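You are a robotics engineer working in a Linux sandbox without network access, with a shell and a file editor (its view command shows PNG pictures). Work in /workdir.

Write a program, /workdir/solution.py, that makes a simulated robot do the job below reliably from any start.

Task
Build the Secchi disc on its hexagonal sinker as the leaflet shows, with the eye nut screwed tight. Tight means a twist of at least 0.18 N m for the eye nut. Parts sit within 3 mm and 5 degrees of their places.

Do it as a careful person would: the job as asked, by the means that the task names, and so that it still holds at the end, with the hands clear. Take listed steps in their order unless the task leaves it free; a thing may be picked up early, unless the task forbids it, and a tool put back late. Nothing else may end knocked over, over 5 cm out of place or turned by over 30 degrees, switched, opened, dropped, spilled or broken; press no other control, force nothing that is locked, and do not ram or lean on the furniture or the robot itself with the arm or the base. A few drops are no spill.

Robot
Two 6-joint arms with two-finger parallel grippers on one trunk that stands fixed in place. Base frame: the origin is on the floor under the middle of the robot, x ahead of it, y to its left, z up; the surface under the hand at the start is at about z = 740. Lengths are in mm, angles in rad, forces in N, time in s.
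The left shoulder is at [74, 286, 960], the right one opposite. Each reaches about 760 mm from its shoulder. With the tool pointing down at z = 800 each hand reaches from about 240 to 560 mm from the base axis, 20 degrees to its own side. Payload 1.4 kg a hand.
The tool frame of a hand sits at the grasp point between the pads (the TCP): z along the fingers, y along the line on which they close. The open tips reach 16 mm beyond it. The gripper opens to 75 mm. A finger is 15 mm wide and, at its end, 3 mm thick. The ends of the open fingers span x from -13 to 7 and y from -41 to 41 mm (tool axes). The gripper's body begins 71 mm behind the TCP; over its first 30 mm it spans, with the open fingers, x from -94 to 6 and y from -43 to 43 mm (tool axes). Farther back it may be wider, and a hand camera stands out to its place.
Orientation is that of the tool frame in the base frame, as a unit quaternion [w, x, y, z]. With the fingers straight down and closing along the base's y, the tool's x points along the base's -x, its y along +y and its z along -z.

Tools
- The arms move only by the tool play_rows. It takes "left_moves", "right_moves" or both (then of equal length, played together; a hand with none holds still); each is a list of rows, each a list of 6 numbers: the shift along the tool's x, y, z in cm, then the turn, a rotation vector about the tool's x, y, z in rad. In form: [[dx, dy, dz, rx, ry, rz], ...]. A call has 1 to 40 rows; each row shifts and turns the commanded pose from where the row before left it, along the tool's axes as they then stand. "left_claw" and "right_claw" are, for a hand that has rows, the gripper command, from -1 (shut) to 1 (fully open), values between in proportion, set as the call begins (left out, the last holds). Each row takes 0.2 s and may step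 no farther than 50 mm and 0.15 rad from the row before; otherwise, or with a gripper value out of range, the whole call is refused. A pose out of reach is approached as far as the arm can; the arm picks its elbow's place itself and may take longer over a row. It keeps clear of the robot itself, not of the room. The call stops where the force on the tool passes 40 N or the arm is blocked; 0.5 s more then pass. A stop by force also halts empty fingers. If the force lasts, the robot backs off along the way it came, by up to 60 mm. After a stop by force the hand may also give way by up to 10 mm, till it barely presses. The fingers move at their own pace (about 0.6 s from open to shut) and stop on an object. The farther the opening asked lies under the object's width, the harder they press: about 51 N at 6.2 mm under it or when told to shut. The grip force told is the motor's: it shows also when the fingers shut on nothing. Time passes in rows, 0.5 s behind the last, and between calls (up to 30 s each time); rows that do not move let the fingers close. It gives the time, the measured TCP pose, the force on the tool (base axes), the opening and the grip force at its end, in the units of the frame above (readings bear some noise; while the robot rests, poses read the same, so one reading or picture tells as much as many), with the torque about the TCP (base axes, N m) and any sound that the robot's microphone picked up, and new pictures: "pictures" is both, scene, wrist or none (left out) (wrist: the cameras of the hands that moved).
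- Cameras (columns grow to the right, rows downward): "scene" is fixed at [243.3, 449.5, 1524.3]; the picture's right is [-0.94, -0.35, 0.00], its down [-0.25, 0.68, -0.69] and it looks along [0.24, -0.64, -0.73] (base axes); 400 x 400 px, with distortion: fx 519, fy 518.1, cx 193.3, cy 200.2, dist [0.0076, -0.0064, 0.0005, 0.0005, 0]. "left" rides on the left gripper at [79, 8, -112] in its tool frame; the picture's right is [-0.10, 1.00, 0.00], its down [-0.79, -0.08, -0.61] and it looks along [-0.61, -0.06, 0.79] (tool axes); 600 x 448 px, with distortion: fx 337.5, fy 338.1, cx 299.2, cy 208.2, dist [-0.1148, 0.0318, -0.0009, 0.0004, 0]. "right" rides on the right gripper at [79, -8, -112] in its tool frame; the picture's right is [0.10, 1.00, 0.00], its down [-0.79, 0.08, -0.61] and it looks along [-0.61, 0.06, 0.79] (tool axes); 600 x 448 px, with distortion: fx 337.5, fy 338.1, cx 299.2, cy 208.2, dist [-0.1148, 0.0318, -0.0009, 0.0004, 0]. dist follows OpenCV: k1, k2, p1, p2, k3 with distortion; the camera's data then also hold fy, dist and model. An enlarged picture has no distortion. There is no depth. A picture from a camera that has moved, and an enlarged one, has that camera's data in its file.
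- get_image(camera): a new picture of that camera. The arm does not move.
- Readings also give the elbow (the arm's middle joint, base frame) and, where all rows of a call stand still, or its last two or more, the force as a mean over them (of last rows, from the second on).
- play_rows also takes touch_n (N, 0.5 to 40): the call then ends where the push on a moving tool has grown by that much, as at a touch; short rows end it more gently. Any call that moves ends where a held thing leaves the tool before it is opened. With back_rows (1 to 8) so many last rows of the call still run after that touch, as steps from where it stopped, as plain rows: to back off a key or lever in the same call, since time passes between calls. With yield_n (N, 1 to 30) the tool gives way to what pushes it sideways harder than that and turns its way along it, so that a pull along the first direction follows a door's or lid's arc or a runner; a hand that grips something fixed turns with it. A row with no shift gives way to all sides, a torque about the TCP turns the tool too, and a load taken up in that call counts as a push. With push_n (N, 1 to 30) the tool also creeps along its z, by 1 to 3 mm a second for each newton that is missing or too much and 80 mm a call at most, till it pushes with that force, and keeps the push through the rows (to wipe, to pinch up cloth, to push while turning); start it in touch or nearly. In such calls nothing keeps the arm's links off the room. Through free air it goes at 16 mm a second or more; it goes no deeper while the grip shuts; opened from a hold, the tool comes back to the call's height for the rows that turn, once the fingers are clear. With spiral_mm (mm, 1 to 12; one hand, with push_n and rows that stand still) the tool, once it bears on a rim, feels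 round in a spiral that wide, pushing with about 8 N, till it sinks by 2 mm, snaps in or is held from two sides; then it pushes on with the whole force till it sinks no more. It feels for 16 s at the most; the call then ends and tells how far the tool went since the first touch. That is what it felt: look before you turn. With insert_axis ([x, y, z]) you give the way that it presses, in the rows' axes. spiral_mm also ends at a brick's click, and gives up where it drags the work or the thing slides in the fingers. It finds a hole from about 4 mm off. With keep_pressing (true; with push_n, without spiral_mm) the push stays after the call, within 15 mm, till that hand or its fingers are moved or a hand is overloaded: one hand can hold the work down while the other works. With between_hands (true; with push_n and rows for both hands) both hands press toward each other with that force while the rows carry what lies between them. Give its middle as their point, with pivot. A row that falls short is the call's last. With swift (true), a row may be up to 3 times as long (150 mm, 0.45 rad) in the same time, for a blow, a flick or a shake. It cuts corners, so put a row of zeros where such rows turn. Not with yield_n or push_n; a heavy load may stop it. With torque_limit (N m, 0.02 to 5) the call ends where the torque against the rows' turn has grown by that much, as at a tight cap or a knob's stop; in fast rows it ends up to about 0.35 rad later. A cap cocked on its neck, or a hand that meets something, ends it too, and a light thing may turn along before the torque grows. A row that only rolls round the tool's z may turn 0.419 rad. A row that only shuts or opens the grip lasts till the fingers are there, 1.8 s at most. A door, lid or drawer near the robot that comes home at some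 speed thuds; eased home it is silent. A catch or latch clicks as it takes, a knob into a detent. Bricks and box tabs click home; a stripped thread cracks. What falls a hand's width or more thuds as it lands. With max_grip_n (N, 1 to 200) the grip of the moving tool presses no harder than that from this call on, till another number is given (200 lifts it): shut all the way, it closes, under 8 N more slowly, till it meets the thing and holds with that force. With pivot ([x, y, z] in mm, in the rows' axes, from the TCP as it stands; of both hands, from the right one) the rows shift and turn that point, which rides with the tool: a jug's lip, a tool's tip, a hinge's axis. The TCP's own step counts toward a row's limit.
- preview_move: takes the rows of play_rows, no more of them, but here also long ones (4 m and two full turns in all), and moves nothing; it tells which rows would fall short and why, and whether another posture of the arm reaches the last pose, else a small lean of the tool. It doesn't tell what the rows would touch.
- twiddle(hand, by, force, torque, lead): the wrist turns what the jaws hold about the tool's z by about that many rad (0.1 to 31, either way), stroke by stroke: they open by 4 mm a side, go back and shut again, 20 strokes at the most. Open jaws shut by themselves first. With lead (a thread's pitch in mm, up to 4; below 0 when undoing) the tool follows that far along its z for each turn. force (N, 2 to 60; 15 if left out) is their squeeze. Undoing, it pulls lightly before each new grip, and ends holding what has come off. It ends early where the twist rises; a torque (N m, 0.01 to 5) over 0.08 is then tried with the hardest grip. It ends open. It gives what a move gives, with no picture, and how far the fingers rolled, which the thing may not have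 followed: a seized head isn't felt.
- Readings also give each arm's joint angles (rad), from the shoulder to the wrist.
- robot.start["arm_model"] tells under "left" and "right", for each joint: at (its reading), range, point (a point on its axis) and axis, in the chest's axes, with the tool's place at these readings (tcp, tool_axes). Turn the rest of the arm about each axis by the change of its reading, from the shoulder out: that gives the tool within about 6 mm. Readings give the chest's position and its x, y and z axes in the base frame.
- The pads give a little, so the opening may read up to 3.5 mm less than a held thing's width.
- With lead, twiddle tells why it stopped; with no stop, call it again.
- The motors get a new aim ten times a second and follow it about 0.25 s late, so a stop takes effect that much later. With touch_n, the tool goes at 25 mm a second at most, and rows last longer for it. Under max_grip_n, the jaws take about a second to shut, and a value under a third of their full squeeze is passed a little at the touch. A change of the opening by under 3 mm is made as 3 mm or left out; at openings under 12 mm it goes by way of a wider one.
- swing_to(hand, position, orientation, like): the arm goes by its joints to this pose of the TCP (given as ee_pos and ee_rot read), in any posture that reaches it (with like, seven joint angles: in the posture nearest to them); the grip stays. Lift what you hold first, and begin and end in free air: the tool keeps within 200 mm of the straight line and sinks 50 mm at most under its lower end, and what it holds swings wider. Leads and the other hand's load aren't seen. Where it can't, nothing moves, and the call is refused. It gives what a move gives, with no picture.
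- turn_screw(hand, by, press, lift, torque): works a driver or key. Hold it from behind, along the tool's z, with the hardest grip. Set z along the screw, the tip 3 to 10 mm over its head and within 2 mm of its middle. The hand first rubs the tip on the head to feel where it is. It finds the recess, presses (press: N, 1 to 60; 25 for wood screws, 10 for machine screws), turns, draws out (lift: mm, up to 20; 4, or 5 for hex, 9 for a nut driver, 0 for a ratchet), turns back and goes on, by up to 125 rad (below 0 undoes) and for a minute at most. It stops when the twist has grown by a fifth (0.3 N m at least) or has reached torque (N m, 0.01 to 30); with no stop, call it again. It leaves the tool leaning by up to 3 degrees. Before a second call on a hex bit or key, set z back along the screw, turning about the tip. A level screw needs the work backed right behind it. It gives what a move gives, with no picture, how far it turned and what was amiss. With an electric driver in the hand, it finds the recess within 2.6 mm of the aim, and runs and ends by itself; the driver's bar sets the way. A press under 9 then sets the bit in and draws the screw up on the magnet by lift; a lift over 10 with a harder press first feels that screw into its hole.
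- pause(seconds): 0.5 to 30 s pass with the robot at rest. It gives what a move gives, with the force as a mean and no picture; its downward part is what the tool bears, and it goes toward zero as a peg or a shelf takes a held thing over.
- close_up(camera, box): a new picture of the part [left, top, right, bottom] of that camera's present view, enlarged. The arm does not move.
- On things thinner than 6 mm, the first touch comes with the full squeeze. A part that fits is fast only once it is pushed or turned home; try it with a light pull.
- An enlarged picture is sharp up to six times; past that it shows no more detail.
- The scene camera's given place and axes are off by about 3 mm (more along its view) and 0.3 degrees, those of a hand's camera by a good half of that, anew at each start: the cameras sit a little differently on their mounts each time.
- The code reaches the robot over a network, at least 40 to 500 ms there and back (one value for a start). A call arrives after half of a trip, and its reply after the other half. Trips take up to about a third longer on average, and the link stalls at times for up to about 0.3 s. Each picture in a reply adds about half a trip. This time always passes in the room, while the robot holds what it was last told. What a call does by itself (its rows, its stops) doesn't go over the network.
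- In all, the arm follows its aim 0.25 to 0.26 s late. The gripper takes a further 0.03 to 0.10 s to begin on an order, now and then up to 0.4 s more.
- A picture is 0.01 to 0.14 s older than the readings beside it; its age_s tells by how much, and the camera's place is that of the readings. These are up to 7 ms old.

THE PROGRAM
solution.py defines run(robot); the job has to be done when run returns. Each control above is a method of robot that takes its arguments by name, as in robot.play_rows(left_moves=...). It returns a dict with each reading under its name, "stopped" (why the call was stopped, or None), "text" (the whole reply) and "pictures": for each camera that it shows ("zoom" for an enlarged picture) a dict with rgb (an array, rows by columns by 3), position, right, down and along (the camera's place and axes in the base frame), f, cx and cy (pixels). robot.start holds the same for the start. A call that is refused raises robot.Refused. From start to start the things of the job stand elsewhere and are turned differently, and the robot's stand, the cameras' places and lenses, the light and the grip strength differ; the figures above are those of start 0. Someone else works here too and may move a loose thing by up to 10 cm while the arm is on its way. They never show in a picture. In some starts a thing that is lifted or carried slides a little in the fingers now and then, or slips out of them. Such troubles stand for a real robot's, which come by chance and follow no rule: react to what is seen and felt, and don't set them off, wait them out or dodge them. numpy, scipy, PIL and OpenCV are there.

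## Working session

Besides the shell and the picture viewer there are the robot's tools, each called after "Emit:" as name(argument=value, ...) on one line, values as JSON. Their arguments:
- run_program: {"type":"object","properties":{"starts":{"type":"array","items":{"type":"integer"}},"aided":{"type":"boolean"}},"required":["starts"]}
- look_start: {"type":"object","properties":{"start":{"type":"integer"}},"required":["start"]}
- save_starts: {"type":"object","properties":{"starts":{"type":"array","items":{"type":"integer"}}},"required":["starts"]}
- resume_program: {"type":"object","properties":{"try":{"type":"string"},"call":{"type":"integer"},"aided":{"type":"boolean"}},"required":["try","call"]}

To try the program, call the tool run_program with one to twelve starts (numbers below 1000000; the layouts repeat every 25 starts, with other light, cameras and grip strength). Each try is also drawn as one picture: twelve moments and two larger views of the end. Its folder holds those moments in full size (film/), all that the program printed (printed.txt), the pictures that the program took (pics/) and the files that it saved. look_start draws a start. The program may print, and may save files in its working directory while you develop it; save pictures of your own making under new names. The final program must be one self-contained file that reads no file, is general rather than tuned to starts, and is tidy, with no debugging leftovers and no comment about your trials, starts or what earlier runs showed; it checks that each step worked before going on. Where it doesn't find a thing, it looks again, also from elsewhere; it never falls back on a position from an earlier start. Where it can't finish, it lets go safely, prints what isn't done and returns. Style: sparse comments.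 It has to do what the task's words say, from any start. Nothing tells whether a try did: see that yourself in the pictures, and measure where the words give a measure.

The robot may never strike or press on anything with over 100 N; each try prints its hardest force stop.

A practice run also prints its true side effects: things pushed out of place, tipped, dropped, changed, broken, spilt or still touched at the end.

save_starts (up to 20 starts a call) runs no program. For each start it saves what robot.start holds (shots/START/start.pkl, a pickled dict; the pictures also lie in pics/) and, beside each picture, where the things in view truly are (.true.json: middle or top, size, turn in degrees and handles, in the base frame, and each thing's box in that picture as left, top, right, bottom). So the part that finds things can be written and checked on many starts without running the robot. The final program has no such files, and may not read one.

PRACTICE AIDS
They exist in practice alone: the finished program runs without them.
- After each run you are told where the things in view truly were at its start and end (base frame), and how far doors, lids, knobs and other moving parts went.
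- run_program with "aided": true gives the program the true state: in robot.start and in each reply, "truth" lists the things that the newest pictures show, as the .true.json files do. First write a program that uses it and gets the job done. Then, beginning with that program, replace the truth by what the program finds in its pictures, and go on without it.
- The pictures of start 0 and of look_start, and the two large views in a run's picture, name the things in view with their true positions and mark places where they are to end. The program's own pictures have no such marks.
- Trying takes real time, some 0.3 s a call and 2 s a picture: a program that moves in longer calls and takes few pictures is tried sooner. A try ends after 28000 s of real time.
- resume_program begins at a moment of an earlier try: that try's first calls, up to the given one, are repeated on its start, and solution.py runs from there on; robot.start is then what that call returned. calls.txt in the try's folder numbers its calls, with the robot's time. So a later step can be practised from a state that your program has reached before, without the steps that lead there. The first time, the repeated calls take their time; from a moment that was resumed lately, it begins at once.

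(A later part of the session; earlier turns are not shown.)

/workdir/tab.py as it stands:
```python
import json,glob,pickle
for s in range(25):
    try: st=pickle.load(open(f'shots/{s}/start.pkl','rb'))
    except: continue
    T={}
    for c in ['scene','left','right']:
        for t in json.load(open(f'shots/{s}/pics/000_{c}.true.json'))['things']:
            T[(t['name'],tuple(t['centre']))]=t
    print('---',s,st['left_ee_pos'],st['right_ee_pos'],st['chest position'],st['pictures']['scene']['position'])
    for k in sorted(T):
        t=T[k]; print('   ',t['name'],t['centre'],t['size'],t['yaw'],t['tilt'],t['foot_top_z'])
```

View /workdir/m_scene.png

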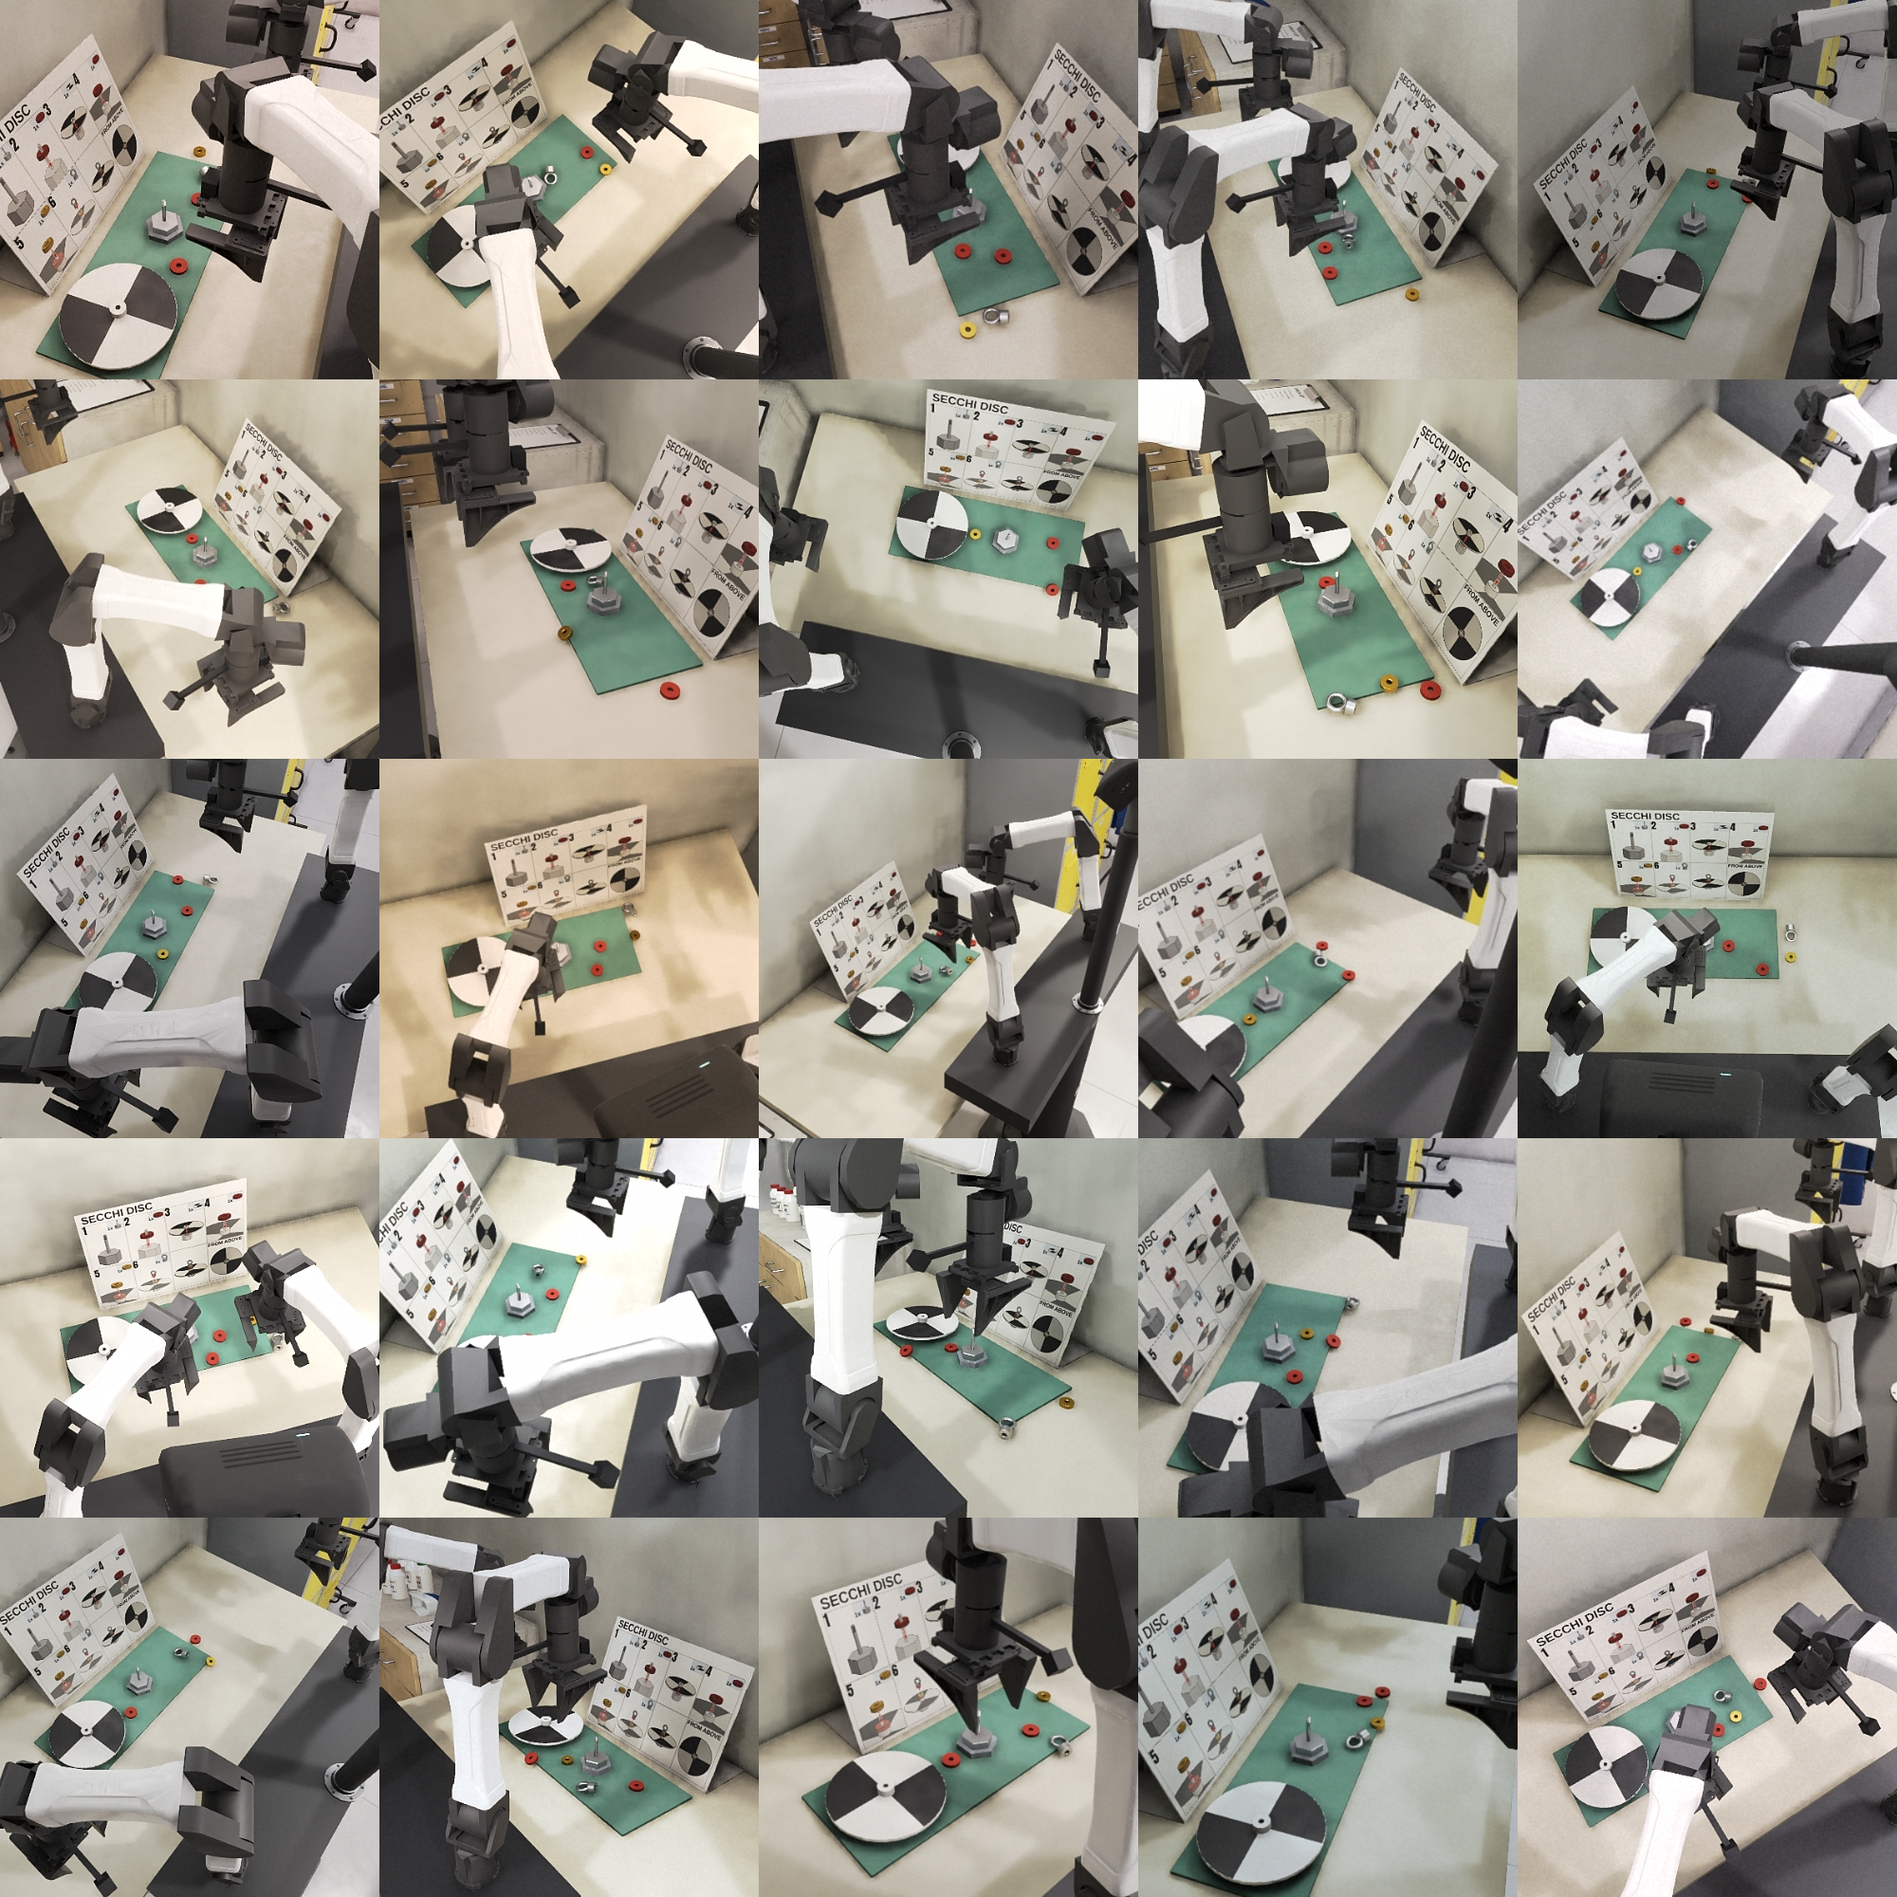

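```bash
cd /workdir; cat > solution.py <<'E'
import numpy as np
from PIL import Image
def run(robot):
    for i,b in enumerate([[170,5,380,140],[180,20,280,90],[270,30,380,100],[175,65,275,130],[265,75,370,140],[225,135,295,205],[130,105,230,205]]):
        r=robot.close_up(camera='scene',box=b)
        print(r['text'])
        p=r['pictures']['zoom']
        print({a:(b if a!='rgb' else b.shape) for a,b in p.items()})
E
```

```text
(no output)
```

Emit:
run_program(starts=[7])

```text
start 7: the program ran to its end; ended at 3 s after 7 calls; force stops 0; side effects: none; picture: runs/004_start7/film.png
truly, at the start (base frame, mm): rubber cushion middle [515.0, -152.0, 752.0], turned -153.0 degrees; rubber cushion middle [384.0, -173.0, 751.0], turned 89.0 degrees; quartered disc middle [492.0, 190.0, 774.0], turned -90.0 degrees; brass collar middle [493.0, 66.0, 752.0], turned -103.0 degrees; eye nut middle [411.0, -253.0, 752.0], turned -21.0 degrees; hexagonal sinker middle [492.0, -20.0, 791.0], turned -90.0 degrees; green work board middle [492.0, 30.0, 757.0], turned -90.0 degrees
truly, at the end (base frame, mm): rubber cushion middle [515.0, -152.0, 752.0], turned -153.0 degrees; rubber cushion middle [384.0, -173.0, 751.0], turned 89.0 degrees; quartered disc middle [492.0, 190.0, 774.0], turned -90.0 degrees; brass collar middle [493.0, 66.0, 752.0], turned -103.0 degrees; eye nut middle [411.0, -253.0, 752.0], turned -21.0 degrees; hexagonal sinker middle [492.0, -20.0, 791.0], turned -90.0 degrees; green work board middle [492.0, 30.0, 757.0], turned -90.0 degrees
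1.91 times; it has an f, cx and cy of its own
{'position': array([ 209.8,  100.6, 1759.7]), 'right': array([ 0.2119, -0.9773,  0.    ]), 'down': array([-0.9624, -0.2086, -0.1742]), 'along': array([ 0.1702,  0.0369, -0.9847]), 'f': 737.3, 'cx': 44.5, 'cy': 397.5, 'age_s': 0.105, 'rgb': (400, 400, 3)}
4.00 times; it has an f, cx and cy of its own
{'position': array([ 209.8,  100.6, 1759.7]), 'right': array([ 0.2119, -0.9773,  0.    ]), 'down': array([-0.9624, -0.2086, -0.1742]), 'along': array([ 0.1702,  0.0369, -0.9847]), 'f': 1547.2, 'cx': 53.4, 'cy': 781.8, 'age_s': 0.1, 'rgb': (400, 400, 3)}
3.64 times; it has an f, cx and cy of its own
{'position': array([ 209.8,  100.6, 1759.7]), 'right': array([ 0.2119, -0.9773,  0.    ]), 'down': array([-0.9624, -0.2086, -0.1742]), 'along': array([ 0.1702,  0.0369, -0.9847]), 'f': 1408.6, 'cx': -279.1, 'cy': 693.0, 'age_s': 0.095, 'rgb': (400, 400, 3)}
4.00 times; it has an f, cx and cy of its own
{'position': array([ 209.8,  100.6, 1759.7]), 'right': array([ 0.2119, -0.9773,  0.    ]), 'down': array([-0.9624, -0.2086, -0.1742]), 'along': array([ 0.1702,  0.0369, -0.9847]), 'f': 1547.2, 'cx': 73.2, 'cy': 611.5, 'age_s': 0.113, 'rgb': (400, 400, 3)}
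3.82 times; it has an f, cx and cy of its own
{'position': array([ 209.8,  100.6, 1759.7]), 'right': array([ 0.2119, -0.9773,  0.    ]), 'down': array([-0.9624, -0.2086, -0.1742]), 'along': array([ 0.1702,  0.0369, -0.9847]), 'f': 1476.5, 'cx': -273.6, 'cy': 554.3, 'age_s': 0.098, 'rgb': (400, 400, 3)}
5.71 times; it has an f, cx and cy of its own
{'position': array([ 209.8,  100.6, 1759.7]), 'right': array([ 0.2119, -0.9773,  0.    ]), 'down': array([-0.9624, -0.2086, -0.1742]), 'along': array([ 0.1702,  0.0369, -0.9847]), 'f': 2205.8, 'cx': -180.4, 'cy': 372.6, 'age_s': 0.083, 'rgb': (400, 400, 3)}
3.99 times; it has an f, cx and cy of its own
{'position': array([ 209.8,  100.6, 1759.7]), 'right': array([ 0.2119, -0.9773,  0.    ]), 'down': array([-0.9624, -0.2086, -0.1742]), 'along': array([ 0.1702,  0.0369, -0.9847]), 'f': 1543.3, 'cx': 252.9, 'cy': 380.8, 'age_s': 0.101, 'rgb': (400, 400, 3)}
```

```bash
cd /workdir; ls runs/004_start7 runs/004_start7/pics; cat > mont.py <<'E'
import sys
from PIL import Image
def mont(files,out,cols=3,w=None):
    ims=[Image.open(f).convert('RGB') if isinstance(f,str) else Image.fromarray(f) for f in files]
    if w: ims=[i.resize((w,int(i.height*w/i.width)),Image.LANCZOS) for i in ims]
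    W=max(i.width for i in ims);H=max(i.height for i in ims)
    rows=(len(ims)+cols-1)//cols
    M=Image.new('RGB',(W*cols,H*rows))
    for k,i in enumerate(ims): M.paste(i,((k%cols)*W,(k//cols)*H))
    M.save(out)
if __name__=='__main__':
    mont(sys.argv[4:],sys.argv[1],int(sys.argv[2]),int(sys.argv[3]) or None)
E
python3 mont.py m.png 3 520 $(ls runs/004_start7/pics/*zoom*.png | tail -6)
```

```text
runs/004_start7:
calls.txt
film
film.png
pics
printed.txt
solution.py

runs/004_start7/pics:
000_left.json
000_left.png
000_right.json
000_right.png
000_scene.json
000_scene.png
001_zoom.json
001_zoom.png
002_zoom.json
002_zoom.png
003_zoom.json
003_zoom.png
004_zoom.json
004_zoom.png
005_zoom.json
005_zoom.png
006_zoom.json
006_zoom.png
007_zoom.json
007_zoom.png
```

View /workdir/m.png

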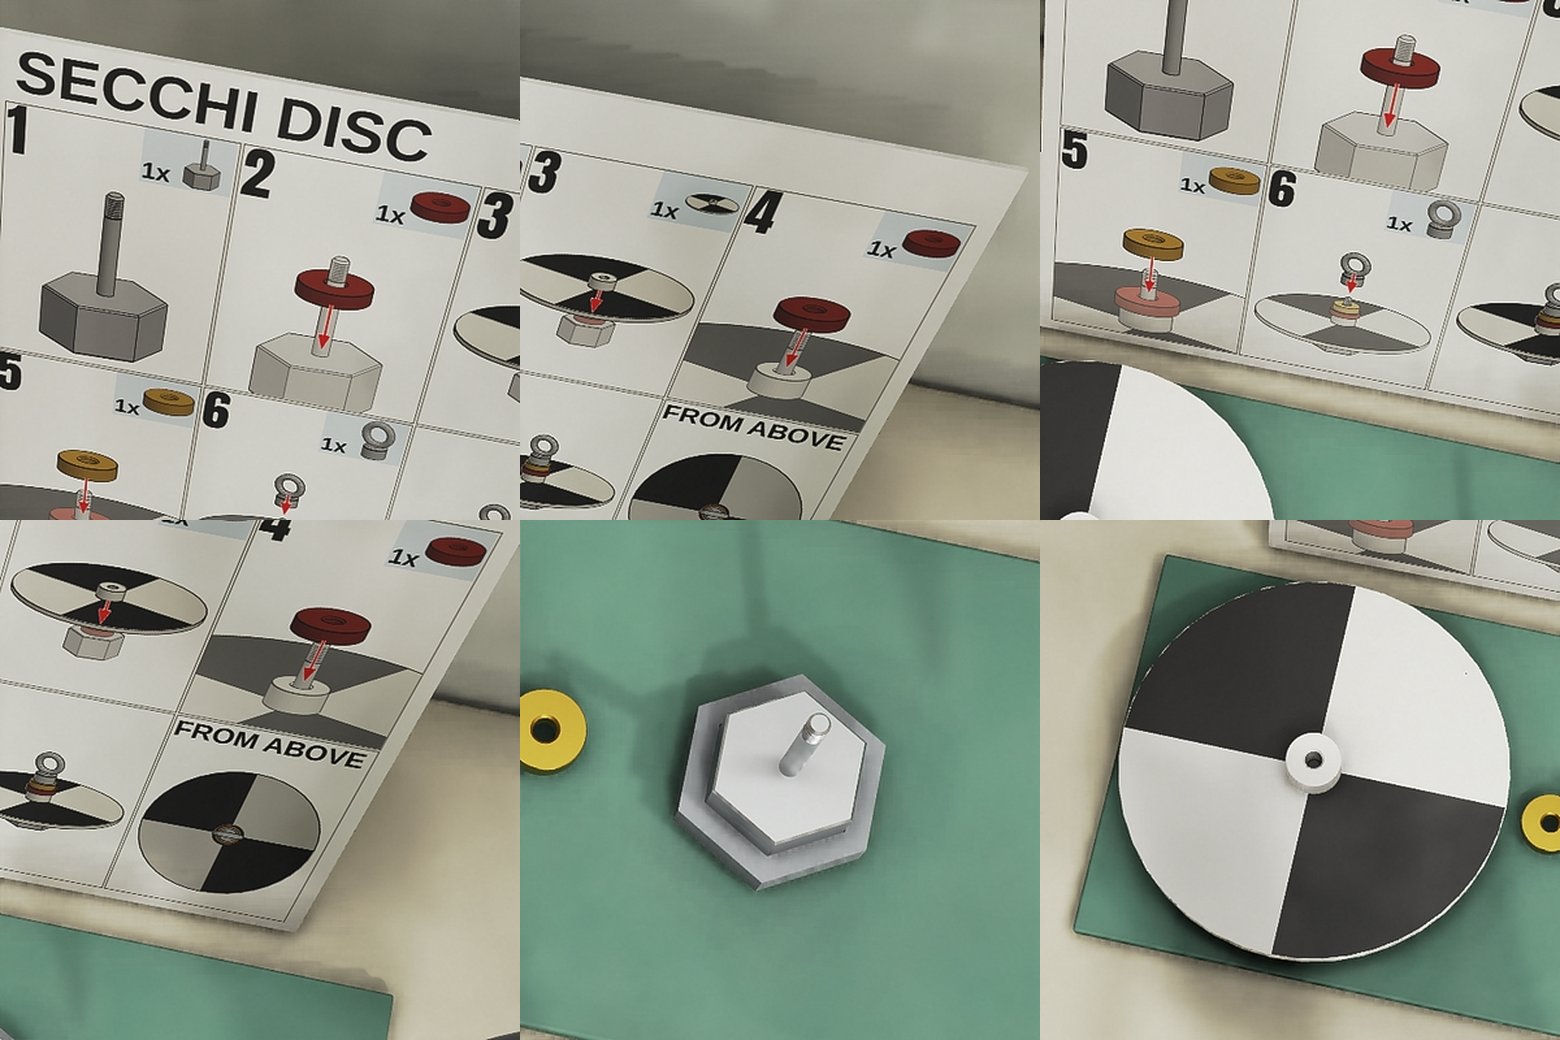

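```bash
cd /workdir
cat > kin0.py <<'E'
import pickle,numpy as np
from scipy.spatial.transform import Rotation as Rot
np.set_printoptions(precision=3,suppress=True,linewidth=150)
def fk(m,q):
    R=np.eye(3);t=np.zeros(3);pts=[];ax=[]
    for i in range(7):
        a=np.array(m['axis'][i]);p=np.array(m['point'][i])
        pts.append(R@p+t);ax.append(R@a)
        if not a.any(): continue
        Ri=Rot.from_rotvec(a/np.linalg.norm(a)*(q[i]-m['at'][i])).as_matrix()
        t=t+R@(p-Ri@p);R=R@Ri
    return R@np.array(m['tcp'])+t,R@np.array(m['tool_axes']).T,np.array(pts),np.array(ax)
for s in [0,7,23]:
  st=pickle.load(open(f'shots/{s}/start.pkl','rb'))
  for h in ['left','right']:
    m=st['arm_model'][h]
    p,R,pts,ax=fk(m,[0,0,0,np.pi/2,np.pi/2,np.pi/2,0])
    print(s,h,p);print(R)
    if s==0: print(pts);print(ax)
E
python3 kin0.py
```

```text
0 left [280.939 300.029  83.715]
[[-1.  0. -0.]
 [ 0.  1.  0.]
 [ 0.  0. -1.]]
[[ 60.    300.    -40.9  ]
 [ 80.011 300.013   0.   ]
 [ 80.011 300.013   0.   ]
 [ 80.005 300.033 264.01 ]
 [325.001 300.024 324.034]
 [364.514 299.979 249.998]
 [324.988 299.986 214.732]]
[[ 0.  0. -1.]
 [ 0.  1.  0.]
 [ 0.  0.  0.]
 [ 0.  1.  0.]
 [ 0.  1.  0.]
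 [ 1. -0. -0.]
 [ 0. -0.  1.]]
0 right [ 281.005 -299.988   83.72 ]
[[-1. -0.  0.]
 [-0.  1. -0.]
 [-0. -0. -1.]]
[[  60.    -300.     -40.9  ]
 [  79.957 -300.012    0.   ]
 [  79.957 -300.012    0.   ]
 [  79.974 -300.013  263.997]
 [ 324.991 -299.943  323.971]
 [ 364.534 -300.015  249.991]
 [ 324.961 -299.997  214.67 ]]
[[ 0.  0.  1.]
 [-0.  1.  0.]
 [ 0.  0.  0.]
 [-0.  1.  0.]
 [-0.  1. -0.]
 [-1. -0. -0.]
 [ 0. -0. -1.]]
7 left [281.012 300.03   83.707]
[[-1. -0.  0.]
 [-0.  1.  0.]
 [-0.  0. -1.]]
7 right [ 281.032 -299.938   83.754]
[[-1. -0.  0.]
 [-0.  1.  0.]
 [-0.  0. -1.]]
23 left [280.998 299.942  83.757]
[[-1.  0.  0.]
 [ 0.  1.  0.]
 [-0.  0. -1.]]
23 right [ 281.071 -299.997   83.678]
[[-1.  0. -0.]
 [ 0.  1. -0.]
 [-0. -0. -1.]]
```

```bash
cd /workdir; mkdir -p dev; cat > dev/kin.py <<'E'
import numpy as np
import cv2
from scipy.spatial.transform import Rotation as Rot

UP = np.array([0.0, 0.0, 1.0])
Q_LOW = np.array([-2.583, -1.535, 0.035, -1.535, 0.035, -2.059])
Q_HIGH = np.array([3.019, 2.059, 3.054, 1.535, 3.106, 2.059])
UPPER, FORE, FORE_BEND = 264.0, np.hypot(245.0, 60.0), np.arctan2(60.0, 245.0)


def rot(v):
    return cv2.Rodrigues(np.asarray(v, float).reshape(3))[0]


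def rotvec(R):
    return Rot.from_matrix(R).as_rotvec()


def unit(v):
    v = np.asarray(v, float)
    return v / np.linalg.norm(v)


def wrap(a):
    return (a + np.pi) % (2 * np.pi) - np.pi


def rx(a):
    c, s = np.cos(a), np.sin(a)
    return np.array([[1, 0, 0], [0, c, -s], [0, s, c]])


def ry(a):
    c, s = np.cos(a), np.sin(a)
    return np.array([[c, 0, s], [0, 1, 0], [-s, 0, c]])


def rz(a):
    c, s = np.cos(a), np.sin(a)
    return np.array([[c, -s, 0], [s, c, 0], [0, 0, 1]])


DOWN = np.diag([-1.0, 1.0, -1.0])


def tool_rot(yaw, lean=0.0, bank=0.0):
    """Fingers down, leaning by `lean` toward the heading `yaw`."""
    return rz(yaw) @ rx(bank) @ ry(-lean) @ DOWN


def forward(side, q):
    """TCP, tool axes, joint points and joint axes; side is +1 (left) or -1 (right)."""
    R = rz(-side * q[0])
    base = np.array([60.0, 300.0 * side, 960.0])
    shoulder = base + 20 * R[:, 0]
    pitch = R[:, 1]
    R = R @ ry(q[1])
    elbow = shoulder + R @ [0, 0, UPPER]
    R = R @ ry(q[2] - np.pi / 2)
    wrist = elbow + R @ [245.0, 0, 60.0]
    R = R @ ry(q[3] - np.pi / 2)
    knuckle = wrist + R @ [0, 0, -74.0]
    swivel = side * R[:, 0]
    R = R @ rx(side * (q[4] - np.pi / 2))
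    roll = side * R[:, 2]
    R = R @ rz(side * q[5])
    tcp = knuckle + R @ [-44.0, 0, -166.3]
    points = np.array([base, shoulder, elbow, wrist, knuckle, knuckle])
    axes = np.array([-side * UP, pitch, pitch, pitch, swivel, roll])
    return tcp, R @ DOWN, points, axes


def inverse(side, p, R):
    """Elbow-up joint angles and the spare reach in mm (below 0: out of reach)."""
    knuckle = p - 44.0 * R[:, 0] - 166.3 * R[:, 2] - [60.0, 300.0 * side, 960.0]
    az = np.arctan2(knuckle[1], knuckle[0])
    A = rz(-az)
    k, L = A @ knuckle, A @ R @ DOWN
    tilt = np.arctan2(L[0, 2], L[2, 2])
    swivel = -np.arcsin(np.clip(L[1, 2], -1, 1))
    M = rx(-swivel) @ ry(-tilt) @ L
    r, h = k[0] + 74 * np.sin(tilt) - 20, k[2] + 74 * np.cos(tilt)
    d = np.hypot(r, h)
    bend = np.arccos(np.clip((d * d - UPPER ** 2 - FORE ** 2) / (2 * UPPER * FORE), -1, 1))
    q1 = np.arctan2(r, h) - np.arctan2(FORE * np.sin(bend), UPPER + FORE * np.cos(bend))
    q2 = bend + FORE_BEND
    q = np.array([-side * az, q1, q2, wrap(tilt + np.pi - q1 - q2), np.pi / 2 + side * swivel,
                  side * np.arctan2(M[1, 0], M[0, 0])])
    return q, UPPER + FORE - d
E
cat > t.py <<'E'
import sys;sys.path.insert(0,'dev')
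from kin import *
import pickle
np.set_printoptions(precision=3,suppress=True,linewidth=150)
for s in [0,5,13]:
  st=pickle.load(open(f'shots/{s}/start.pkl','rb'))
  for h,side in [('left',1),('right',-1)]:
    q=np.delete(st[h+'_joint angles'],2)
    p,R,_,_=forward(side,q)
    w=st[h+'_ee_rot'];Rm=Rot.from_quat(w[1:]+w[:1]).as_matrix()
    print(p-st[h+'_ee_pos'],rotvec(Rm.T@R),inverse(side,p,R)[0]-q)
for side in (1,-1):
  q=np.array([.3,.4,1.2,.3,1.0,-1.]);p,R,_,_=forward(side,q);print(inverse(side,p,R))
# reach
for (x,y) in [(492,-120),(492,-70),(492,-20),(492,30),(542,-70),(542,30),(592,-20)]:
  side=1 if y>0 else -1
  az=np.arctan2(y-300*side,x-60)
  print((x,y),end=' ')
  for lean in [0,10,15,20,25,30,35]:
    ok=[]
    for yaw in range(-120,121,5):
      q,sp=inverse(side,np.array([x,y,865.]),tool_rot(az+np.radians(yaw),np.radians(lean)))
      if sp>8 and (q>Q_LOW+.05).all() and (q<Q_HIGH-.05).all(): ok.append(yaw)
    print(lean,(len(ok)*5),end=' | ')
  print()
E
python3 t.py
```

```text
[-0.03   0.337 -0.149] [-0.    -0.    -0.002] [ 0. -0.  0. -0.  0. -0.]
[-0.135 -0.019  0.179] [ 0.001 -0.001 -0.001] [-0.  0. -0.  0.  0. -0.]
[-0.315  0.321  0.502] [-0.001 -0.    -0.001] [-0.  0. -0. -0.  0. -0.]
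[-0.112 -0.088 -0.258] [-0.003  0.002  0.   ] [ 0. -0.  0. -0.  0.  0.]
[-0.158  0.168 -0.068] [-0.001  0.     0.001] [-0. -0.  0. -0.  0. -0.]
[0.533 0.251 0.118] [-0.001  0.001  0.   ] [ 0. -0.  0.  0.  0.  0.]
(array([ 0.3,  0.4,  1.2,  0.3,  1. , -1. ]), np.float64(58.285166729009916))
(array([ 0.3,  0.4,  1.2,  0.3,  1. , -1. ]), np.float64(58.285166729009916))
(492, -120) 0 180 | 10 235 | 15 225 | 20 225 | 25 215 | 30 205 | 35 195 | 
(492, -70) 0 100 | 10 235 | 15 225 | 20 205 | 25 195 | 30 185 | 35 185 | 
(492, -20) 0 30 | 10 0 | 15 125 | 20 155 | 25 155 | 30 165 | 35 165 | 
(492, 30) 0 40 | 10 0 | 15 155 | 20 165 | 25 165 | 30 165 | 35 165 | 
(542, -70) 0 0 | 10 0 | 15 0 | 20 95 | 25 125 | 30 135 | 35 145 | 
(542, 30) 0 0 | 10 0 | 15 0 | 20 0 | 25 85 | 30 115 | 35 125 | 
(592, -20) 0 0 | 10 0 | 15 0 | 20 0 | 25 0 | 30 0 | 35 55 | 
```

```bash
cd /workdir; cat > dev/mot0.py <<'E'
import pickle
SIDE = {'left': 1, 'right': -1}
def pose_of(r, h):
    w = r[h + '_ee_rot']
    return np.array(r[h + '_ee_pos'], float), Rot.from_quat(list(w[1:]) + [w[0]]).as_matrix()
class Arm0:
    def __init__(s, robot, h):
        s.robot, s.h, s.side = robot, h, SIDE[h]
        s.r = robot.start
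        s.p, s.R = pose_of(s.r, h)
    def rows(s, p, R, step=25., turn=.1):
        v = rotvec(s.R.T @ R)
        n = int(max(1, np.ceil(np.linalg.norm(p - s.p) / step), np.ceil(np.linalg.norm(v) / turn)))
        out = []
        for i in range(n):
            Ri = s.R @ rot(v * i / n)
            out.append([float(x) for x in np.r_[Ri.T @ (p - s.p) / n / 10, v / n]])
        return out
    def move(s, p, R=None, step=25., turn=.1, claw=None, hold=0, **kw):
        p = np.array(p, float); R = s.R if R is None else R
        rows = s.rows(p, R, step, turn) + [[0.] * 6] * hold
        if claw is not None: kw[s.h + '_claw'] = claw
        pics = kw.pop('pictures', None)
        while rows:
            part, rows = rows[:40], rows[40:]
            k = dict(kw); k[s.h + '_moves'] = part
            if pics and not rows: k['pictures'] = pics
            s.r = s.robot.play_rows(**k)
        s.p, s.R = p, R
        return s.r
    def err(s):
        p, R = pose_of(s.r, s.h)
        return np.round(p - s.p, 1), np.round(np.degrees(rotvec(R @ s.R.T)), 2)
E
cat > dev/e1.py <<'E'
def run(robot):
    np.set_printoptions(precision=2,suppress=True,linewidth=150)
    L,Rr=Arm0(robot,'left'),Arm0(robot,'right')
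    a=Rr
    S=np.array([492,-20,800.])
    r=a.move([380,-150,900],tool_rot(.5,.3),pictures='both');print(r['text']);print(a.err())
    for i in range(3):
        a.move(a.p);print('zero',a.err())
    for ax in range(3):
      for d in [1,1,1,1,1,1,-1,-1,-1,-1,-1,-1]:
        p=a.p.copy();p[ax]+=d
        a.move(p);print(ax,d,*a.err(),np.array(a.r['right_ee_pos']),a.r['right_force'])
    for k in range(3):
        r=robot.pause(seconds=2);a.r=r;print(a.err())
    log=[]
    for p,yaw,lean in [([440,-60,860],.6,.5),([440,-60,830],.6,.6),([400,-200,800],0,.3),([380,-230,800],.8,.5)]:
        r=a.move(p,tool_rot(yaw,lean),pictures='wrist');print(*a.err(),r['stopped'])
        z=robot.close_up(camera='right',box=[200,60,420,224]);print(z['text'][-200:],z['pictures']['zoom']['rgb'].shape)
E
cat dev/kin.py dev/mot0.py dev/e1.py > solution.py
```

```text
(no output)
```

Emit:
run_program(starts=[7])

```text
start 7: the program ran to its end; ended at 58 s after 51 calls; force stops 0; side effects: none; picture: runs/005_start7/film.png
truly, at the start (base frame, mm): rubber cushion middle [515.0, -152.0, 752.0], turned -153.0 degrees; rubber cushion middle [384.0, -173.0, 751.0], turned 89.0 degrees; quartered disc middle [492.0, 190.0, 774.0], turned -90.0 degrees; brass collar middle [493.0, 66.0, 752.0], turned -103.0 degrees; eye nut middle [411.0, -253.0, 752.0], turned -21.0 degrees; hexagonal sinker middle [492.0, -20.0, 791.0], turned -90.0 degrees; green work board middle [492.0, 30.0, 757.0], turned -90.0 degrees
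truly, at the end (base frame, mm): rubber cushion middle [515.0, -152.0, 752.0], turned -153.0 degrees; rubber cushion middle [384.0, -173.0, 751.0], turned 89.0 degrees; quartered disc middle [492.0, 190.0, 774.0], turned -90.0 degrees; brass collar middle [493.0, 66.0, 752.0], turned -103.0 degrees; eye nut middle [411.0, -253.0, 752.0], turned -21.0 degrees; hexagonal sinker middle [492.0, -20.0, 791.0], turned -90.0 degrees; green work board middle [492.0, 30.0, 757.0], turned -90.0 degrees; secchi disc leaflet middle [690.0, 34.0, 883.0], turned -89.0 degrees
.16  0.14] [ 380.7 -150.2  898.4] [1.6, 0.9, 0.5]
1 1 [ 0.  -0.7 -1.5] [-0.16  0.17  0.03] [ 380.  -148.7  898.5] [3.1, 0.5, 1.6]
1 1 [-0.1 -1.4 -1.4] [-0.21  0.27  0.15] [ 379.9 -148.4  898.6] [0.3, 0.0, -0.3]
1 1 [-0.1 -2.4 -1.4] [-0.21  0.27  0.15] [ 379.9 -148.4  898.6] [-0.3, -0.6, -0.7]
1 1 [-0.7 -1.5 -1. ] [-0.07  0.19  0.16] [ 379.3 -146.5  899. ] [0.8, -0.7, 1.9]
1 1 [-0.6 -2.5 -0.9] [-0.07  0.19  0.16] [ 379.4 -146.5  899.1] [-0.7, -0.9, -1.0]
1 -1 [-0.6 -1.5 -0.9] [-0.07  0.19  0.16] [ 379.4 -146.5  899.1] [-0.8, -0.4, -0.4]
1 -1 [-0.1 -1.2 -0.8] [-0.05  0.2   0.05] [ 379.9 -147.2  899.2] [-0.5, -0.8, -0.7]
1 -1 [ 0.  -0.3 -0.8] [-0.05  0.2   0.05] [ 380.  -147.3  899.2] [-0.2, 0.2, -1.0]
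1 -1 [ 0.3 -0.1 -0.9] [-0.15  0.17 -0.08] [ 380.3 -148.1  899.1] [1.1, -0.4, -0.2]
1 -1 [ 0.3  0.9 -0.9] [-0.15  0.17 -0.08] [ 380.3 -148.1  899.1] [1.3, 1.2, -0.3]
1 -1 [-0.1  1.1 -1.2] [-0.18  0.3  -0.1 ] [ 379.9 -148.9  898.8] [-3.5, 0.1, -1.3]
2 1 [-0.1  1.  -1.9] [-0.18  0.3  -0.1 ] [ 379.9 -149.   899.1] [3.6, 2.1, -1.3]
2 1 [-0.3  0.4 -2.5] [-0.18  0.3  -0.1 ] [ 379.7 -149.6  899.5] [0.5, 1.1, 0.0]
2 1 [-1.   0.2 -2.9] [-0.18  0.3  -0.1 ] [ 379.  -149.8  900.1] [-4.2, -2.6, -1.4]
2 1 [-1.2 -0.1 -3.2] [-0.18  0.3  -0.1 ] [ 378.8 -150.1  900.8] [0.5, 0.7, -2.4]
2 1 [-1.5 -0.2 -4. ] [-0.21  0.41 -0.1 ] [ 378.5 -150.2  901. ] [-0.4, 1.3, -1.2]
2 1 [-1.7  0.2 -4.8] [-0.22  0.4   0.01] [ 378.3 -149.8  901.2] [-1.4, 0.1, -1.3]
2 -1 [-1.4 -0.4 -3.7] [-0.21  0.41 -0.1 ] [ 378.6 -150.4  901.3] [-0.2, 0.9, 1.3]
2 -1 [-1.1  0.  -2.4] [-0.21  0.41 -0.1 ] [ 378.9 -150.   901.6] [0.2, 0.7, -1.1]
2 -1 [-1.   0.  -1.5] [-0.21  0.41 -0.1 ] [ 379.  -150.   901.5] [1.1, 0.9, -0.6]
2 -1 [-0.6  0.2 -0.5] [-0.17  0.28 -0.07] [ 379.4 -149.8  901.5] [0.7, 0.7, 0.7]
2 -1 [-0.1  0.4  0.3] [-0.04  0.2  -0.06] [ 379.9 -149.6  901.3] [-1.5, 0.4, 0.4]
2 -1 [0.4 0.8 1.5] [ 0.02 -0.02 -0.07] [ 380.4 -149.2  901.5] [0.2, 0.2, 1.1]
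(array([0.4, 0.7, 1.5]), array([ 0.02, -0.02, -0.07]))
(array([0.4, 0.7, 1.4]), array([ 0.02, -0.02, -0.07]))
(array([0.4, 0.7, 1.4]), array([ 0.02, -0.02, -0.07]))
[-1.3 -1.9  0.7] [-0.18  0.38 -0.29] None
2.64 times; it has an f, cx and cy of its own (447, 600, 3)
[3.6 0.9 2.9] [-0.05 -0.19 -0.21] None
2.64 times; it has an f, cx and cy of its own (447, 600, 3)
[-0.6  1.9 -1.4] [0.27 0.17 0.5 ] None
2.64 times; it has an f, cx and cy of its own (447, 600, 3)
[ 0.4  1.  -2.2] [-0.33  0.5  -0.18] None
2.64 times; it has an f, cx and cy of its own (447, 600, 3)
```

```bash
cd /workdir; head -42 runs/005_start7/printed.txt; ls runs/005_start7/pics | tr '\n' ' '; python3 mont.py m.png 3 520 $(ls runs/005_start7/pics/*_right.png | tail -4) $(ls runs/005_start7/pics/*_zoom.png | tail -2)
```

```text
time: 2.1
left_ee_pos: [279.1, 439.1, 974.1]
left_ee_rot: [-0.004, 0.0, 1.0, 0.006]
left_force: [-0.5, 0.4, -0.2]
left_ft_torque: [-0.01, -0.02, 0.03]
left_finger_gap: 75.1
left_gripper_force: 0.1
left_joint angles: [-0.478, 0.098, 0.0, 1.747, 1.299, 1.585, -0.478]
left_elbow: [101.0, 321.1, 1223.0]
right_ee_pos: [380.7, -150.7, 902.4]
right_ee_rot: [0.149, -0.245, 0.957, 0.036]
right_force: [-5.7, -1.8, -1.0]
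right_ft_torque: [0.03, -0.04, 0.04]
right_finger_gap: 75.1
right_gripper_force: 0.0
right_joint angles: [0.435, 0.236, 0.0, 1.866, 0.735, 1.555, -0.061]
right_elbow: [134.2, -266.1, 1216.8]
right joints allow a turn about the tool's z of: [2.094, -2.094]
chest position: [-0.0, 0.0, 960.0]
chest axes: [[1.0, 0.0, 0.0], [0.0, 1.0, 0.0], [0.0, 0.0, 1.0]]
(array([ 0.7, -0.7,  2.4]), array([ 0.01, -0.51,  0.04]))
zero (array([ 0.3, -0.4,  2.4]), array([-0.02, -0.38,  0.01]))
zero (array([ 0.3, -0.4,  2.4]), array([-0.02, -0.38,  0.01]))
zero (array([ 0.3, -0.4,  2.4]), array([ 0.09, -0.35,  0.03]))
0 1 [-0.6 -0.5  1.4] [ 0.06 -0.24  0.03] [ 380.4 -150.5  901.4] [-1.4, -1.4, -0.6]
0 1 [-1.1 -0.5 -0.4] [-0.13  0.06  0.03] [ 380.9 -150.5  899.6] [-2.0, -0.6, -0.9]
0 1 [-0.7  0.  -0.1] [-0.09 -0.05 -0.08] [ 382.3 -150.   899.9] [-7.8, -1.4, -1.7]
0 1 [0.  0.3 0.5] [-0.06 -0.16 -0.09] [ 384.  -149.7  900.5] [-1.9, -0.8, -0.5]
0 1 [-1.  -0.4  0.1] [-0.06 -0.16 -0.09] [ 384.  -150.4  900.1] [-2.0, -0.1, -0.1]
0 1 [-2.  -0.4 -0.1] [-0.09 -0.05 -0.08] [ 384.  -150.4  899.9] [-1.5, -1.1, 0.2]
0 -1 [-1.  -0.4  0. ] [-0.09 -0.05 -0.08] [ 384.  -150.4  900. ] [-1.4, -0.4, 0.1]
0 -1 [-0.3  0.   0.1] [-0.22 -0.08  0.01] [ 383.7 -150.   900.1] [-0.8, -0.7, -0.9]
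0 -1 [ 0.8 -0.5  0.4] [-0.06 -0.16 -0.09] [ 383.8 -150.5  900.4] [5.3, 4.1, 1.1]
0 -1 [ 1.1  0.1 -0.2] [-0.13  0.06  0.03] [ 383.1 -149.9  899.8] [1.5, 1.0, 0.8]
0 -1 [ 1.2  0.3 -0.2] [-0.15  0.05  0.14] [ 382.2 -149.7  899.8] [2.3, 1.7, -0.2]
0 -1 [ 0.8 -0.2 -1.6] [-0.18  0.16  0.14] [ 380.8 -150.2  898.4] [1.6, 1.3, 0.1]
1 1 [ 0.7 -1.2 -1.6] [-0.18  0.16  0.14] [ 380.7 -150.2  898.4] [1.6, 0.9, 0.5]
1 1 [ 0.  -0.7 -1.5] [-0.16  0.17  0.03] [ 380.  -148.7  898.5] [3.1, 0.5, 1.6]
1 1 [-0.1 -1.4 -1.4] [-0.21  0.27  0.15] [ 379.9 -148.4  898.6] [0.3, 0.0, -0.3]
1 1 [-0.1 -2.4 -1.4] [-0.21  0.27  0.15] [ 379.9 -148.4  898.6] [-0.3, -0.6, -0.7]
1 1 [-0.7 -1.5 -1. ] [-0.07  0.19  0.16] [ 379.3 -146.5  899. ] [0.8, -0.7, 1.9]
1 1 [-0.6 -2.5 -0.9] [-0.07  0.19  0.16] [ 379.4 -146.5  899.1] [-0.7, -0.9, -1.0]
000_left.json 000_left.png 000_right.json 000_right.png 000_scene.json 000_scene.png 001_right.json 001_right.png 001_scene.json 001_scene.png 052_right.json 052_right.png 053_zoom.json 053_zoom.png 054_right.json 054_right.png 055_zoom.json 055_zoom.png 056_right.json 056_right.png 058_zoom.json 058_zoom.png 059_right.json 059_right.png 060_zoom.json 060_zoom.png 
```

View /workdir/m.png

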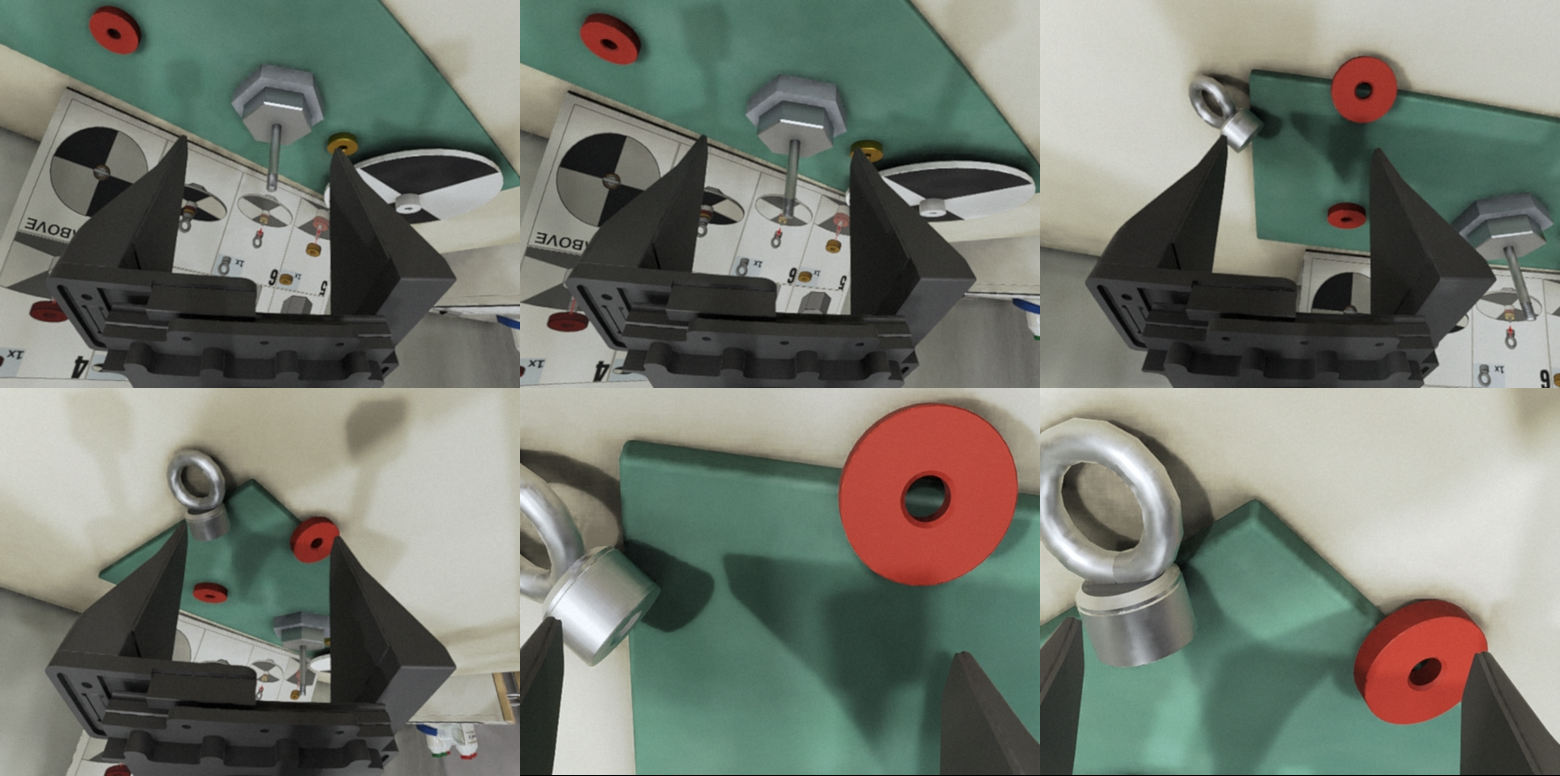

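```bash
cd /workdir
cat > dev/e2.py <<'E'
def look_at(robot,h,r,X,size):
    p=r['pictures'][h]
    R=np.array([p['right'],p['down'],p['along']]);c=R@(np.array(X)-p['position'])
    u,v=p['cx']+p['f']*c[0]/c[2],p['cy']+p['f']*c[1]/c[2]
    u=np.clip(u,size/2,600-size/2);v=np.clip(v,size*.373,448-size*.373)
    return robot.close_up(camera=h,box=[int(u-size/2),int(v-size*.373),int(u+size/2),int(v+size*.373)])
def run(robot):
    np.set_printoptions(precision=2,suppress=True,linewidth=150)
    L,Rr=Arm0(robot,'left'),Arm0(robot,'right')
    S=np.array([492,-20,790.]);D=np.array([492,190,775.])
    a=Rr
    a.move([400,-80,900],tool_rot(.6,.6))
    r=a.move([450,-50,800],tool_rot(.6,.78),pictures='wrist');look_at(robot,'right',r,S,220)
    r=a.move([430,-20,785],tool_rot(1.1,.8),pictures='wrist');look_at(robot,'right',r,D,260)
    a.move([430,-20,900])
    # fingers seen by the other hand
    a.move([400,-40,900],tool_rot(0,0),claw=1)
    L.move([330,200,950],tool_rot(-1.2,.6))
    r=L.move([395,40,900],tool_rot(-1.57,.9),pictures='wrist');look_at(robot,'left',r,[400,-40,910],220)
    a.move(a.p,claw=-1,hold=4);r=robot.get_image(camera='left');look_at(robot,'left',r,[400,-40,910],160)
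    r=robot.get_image(camera='right');look_at(robot,'right',r,[400,-40,895],160)
    a.move(a.p,tool_rot(-1.57,0),claw=-.3);r=robot.get_image(camera='left');look_at(robot,'left',r,[400,-40,910],160)
E
cat dev/kin.py dev/mot0.py dev/e2.py > solution.py
```

```text
(no output)
```

Emit:
run_program(starts=[7])

```text
start 7: the program ran to its end; ended at 27 s after 18 calls; force stops 0; side effects: none; picture: runs/006_start7/film.png
truly, at the start (base frame, mm): rubber cushion middle [515.0, -152.0, 752.0], turned -153.0 degrees; rubber cushion middle [384.0, -173.0, 751.0], turned 89.0 degrees; quartered disc middle [492.0, 190.0, 774.0], turned -90.0 degrees; brass collar middle [493.0, 66.0, 752.0], turned -103.0 degrees; eye nut middle [411.0, -253.0, 752.0], turned -21.0 degrees; hexagonal sinker middle [492.0, -20.0, 791.0], turned -90.0 degrees; green work board middle [492.0, 30.0, 757.0], turned -90.0 degrees
truly, at the end (base frame, mm): rubber cushion middle [515.0, -152.0, 752.0], turned -153.0 degrees; rubber cushion middle [384.0, -173.0, 751.0], turned 89.0 degrees; quartered disc middle [492.0, 190.0, 774.0], turned -90.0 degrees; brass collar middle [493.0, 66.0, 752.0], turned -103.0 degrees; eye nut middle [411.0, -253.0, 752.0], turned -21.0 degrees; green work board middle [492.0, 30.0, 757.0], turned -90.0 degrees; hexagonal sinker middle [492.0, -20.0, 791.0], turned -90.0 degrees; secchi disc leaflet middle [690.0, 34.0, 883.0], turned -89.0 degrees
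```

```bash
cd /workdir; ls runs/006_start7/pics | grep png | tr '\n' ' '; python3 mont.py m.png 3 520 $(ls runs/006_start7/pics/*_zoom.png)
```

```text
000_left.png 000_right.png 000_scene.png 002_right.png 003_zoom.png 004_right.png 006_zoom.png 011_left.png 013_zoom.png 015_left.png 016_zoom.png 017_right.png 018_zoom.png 021_left.png 022_zoom.png 
```

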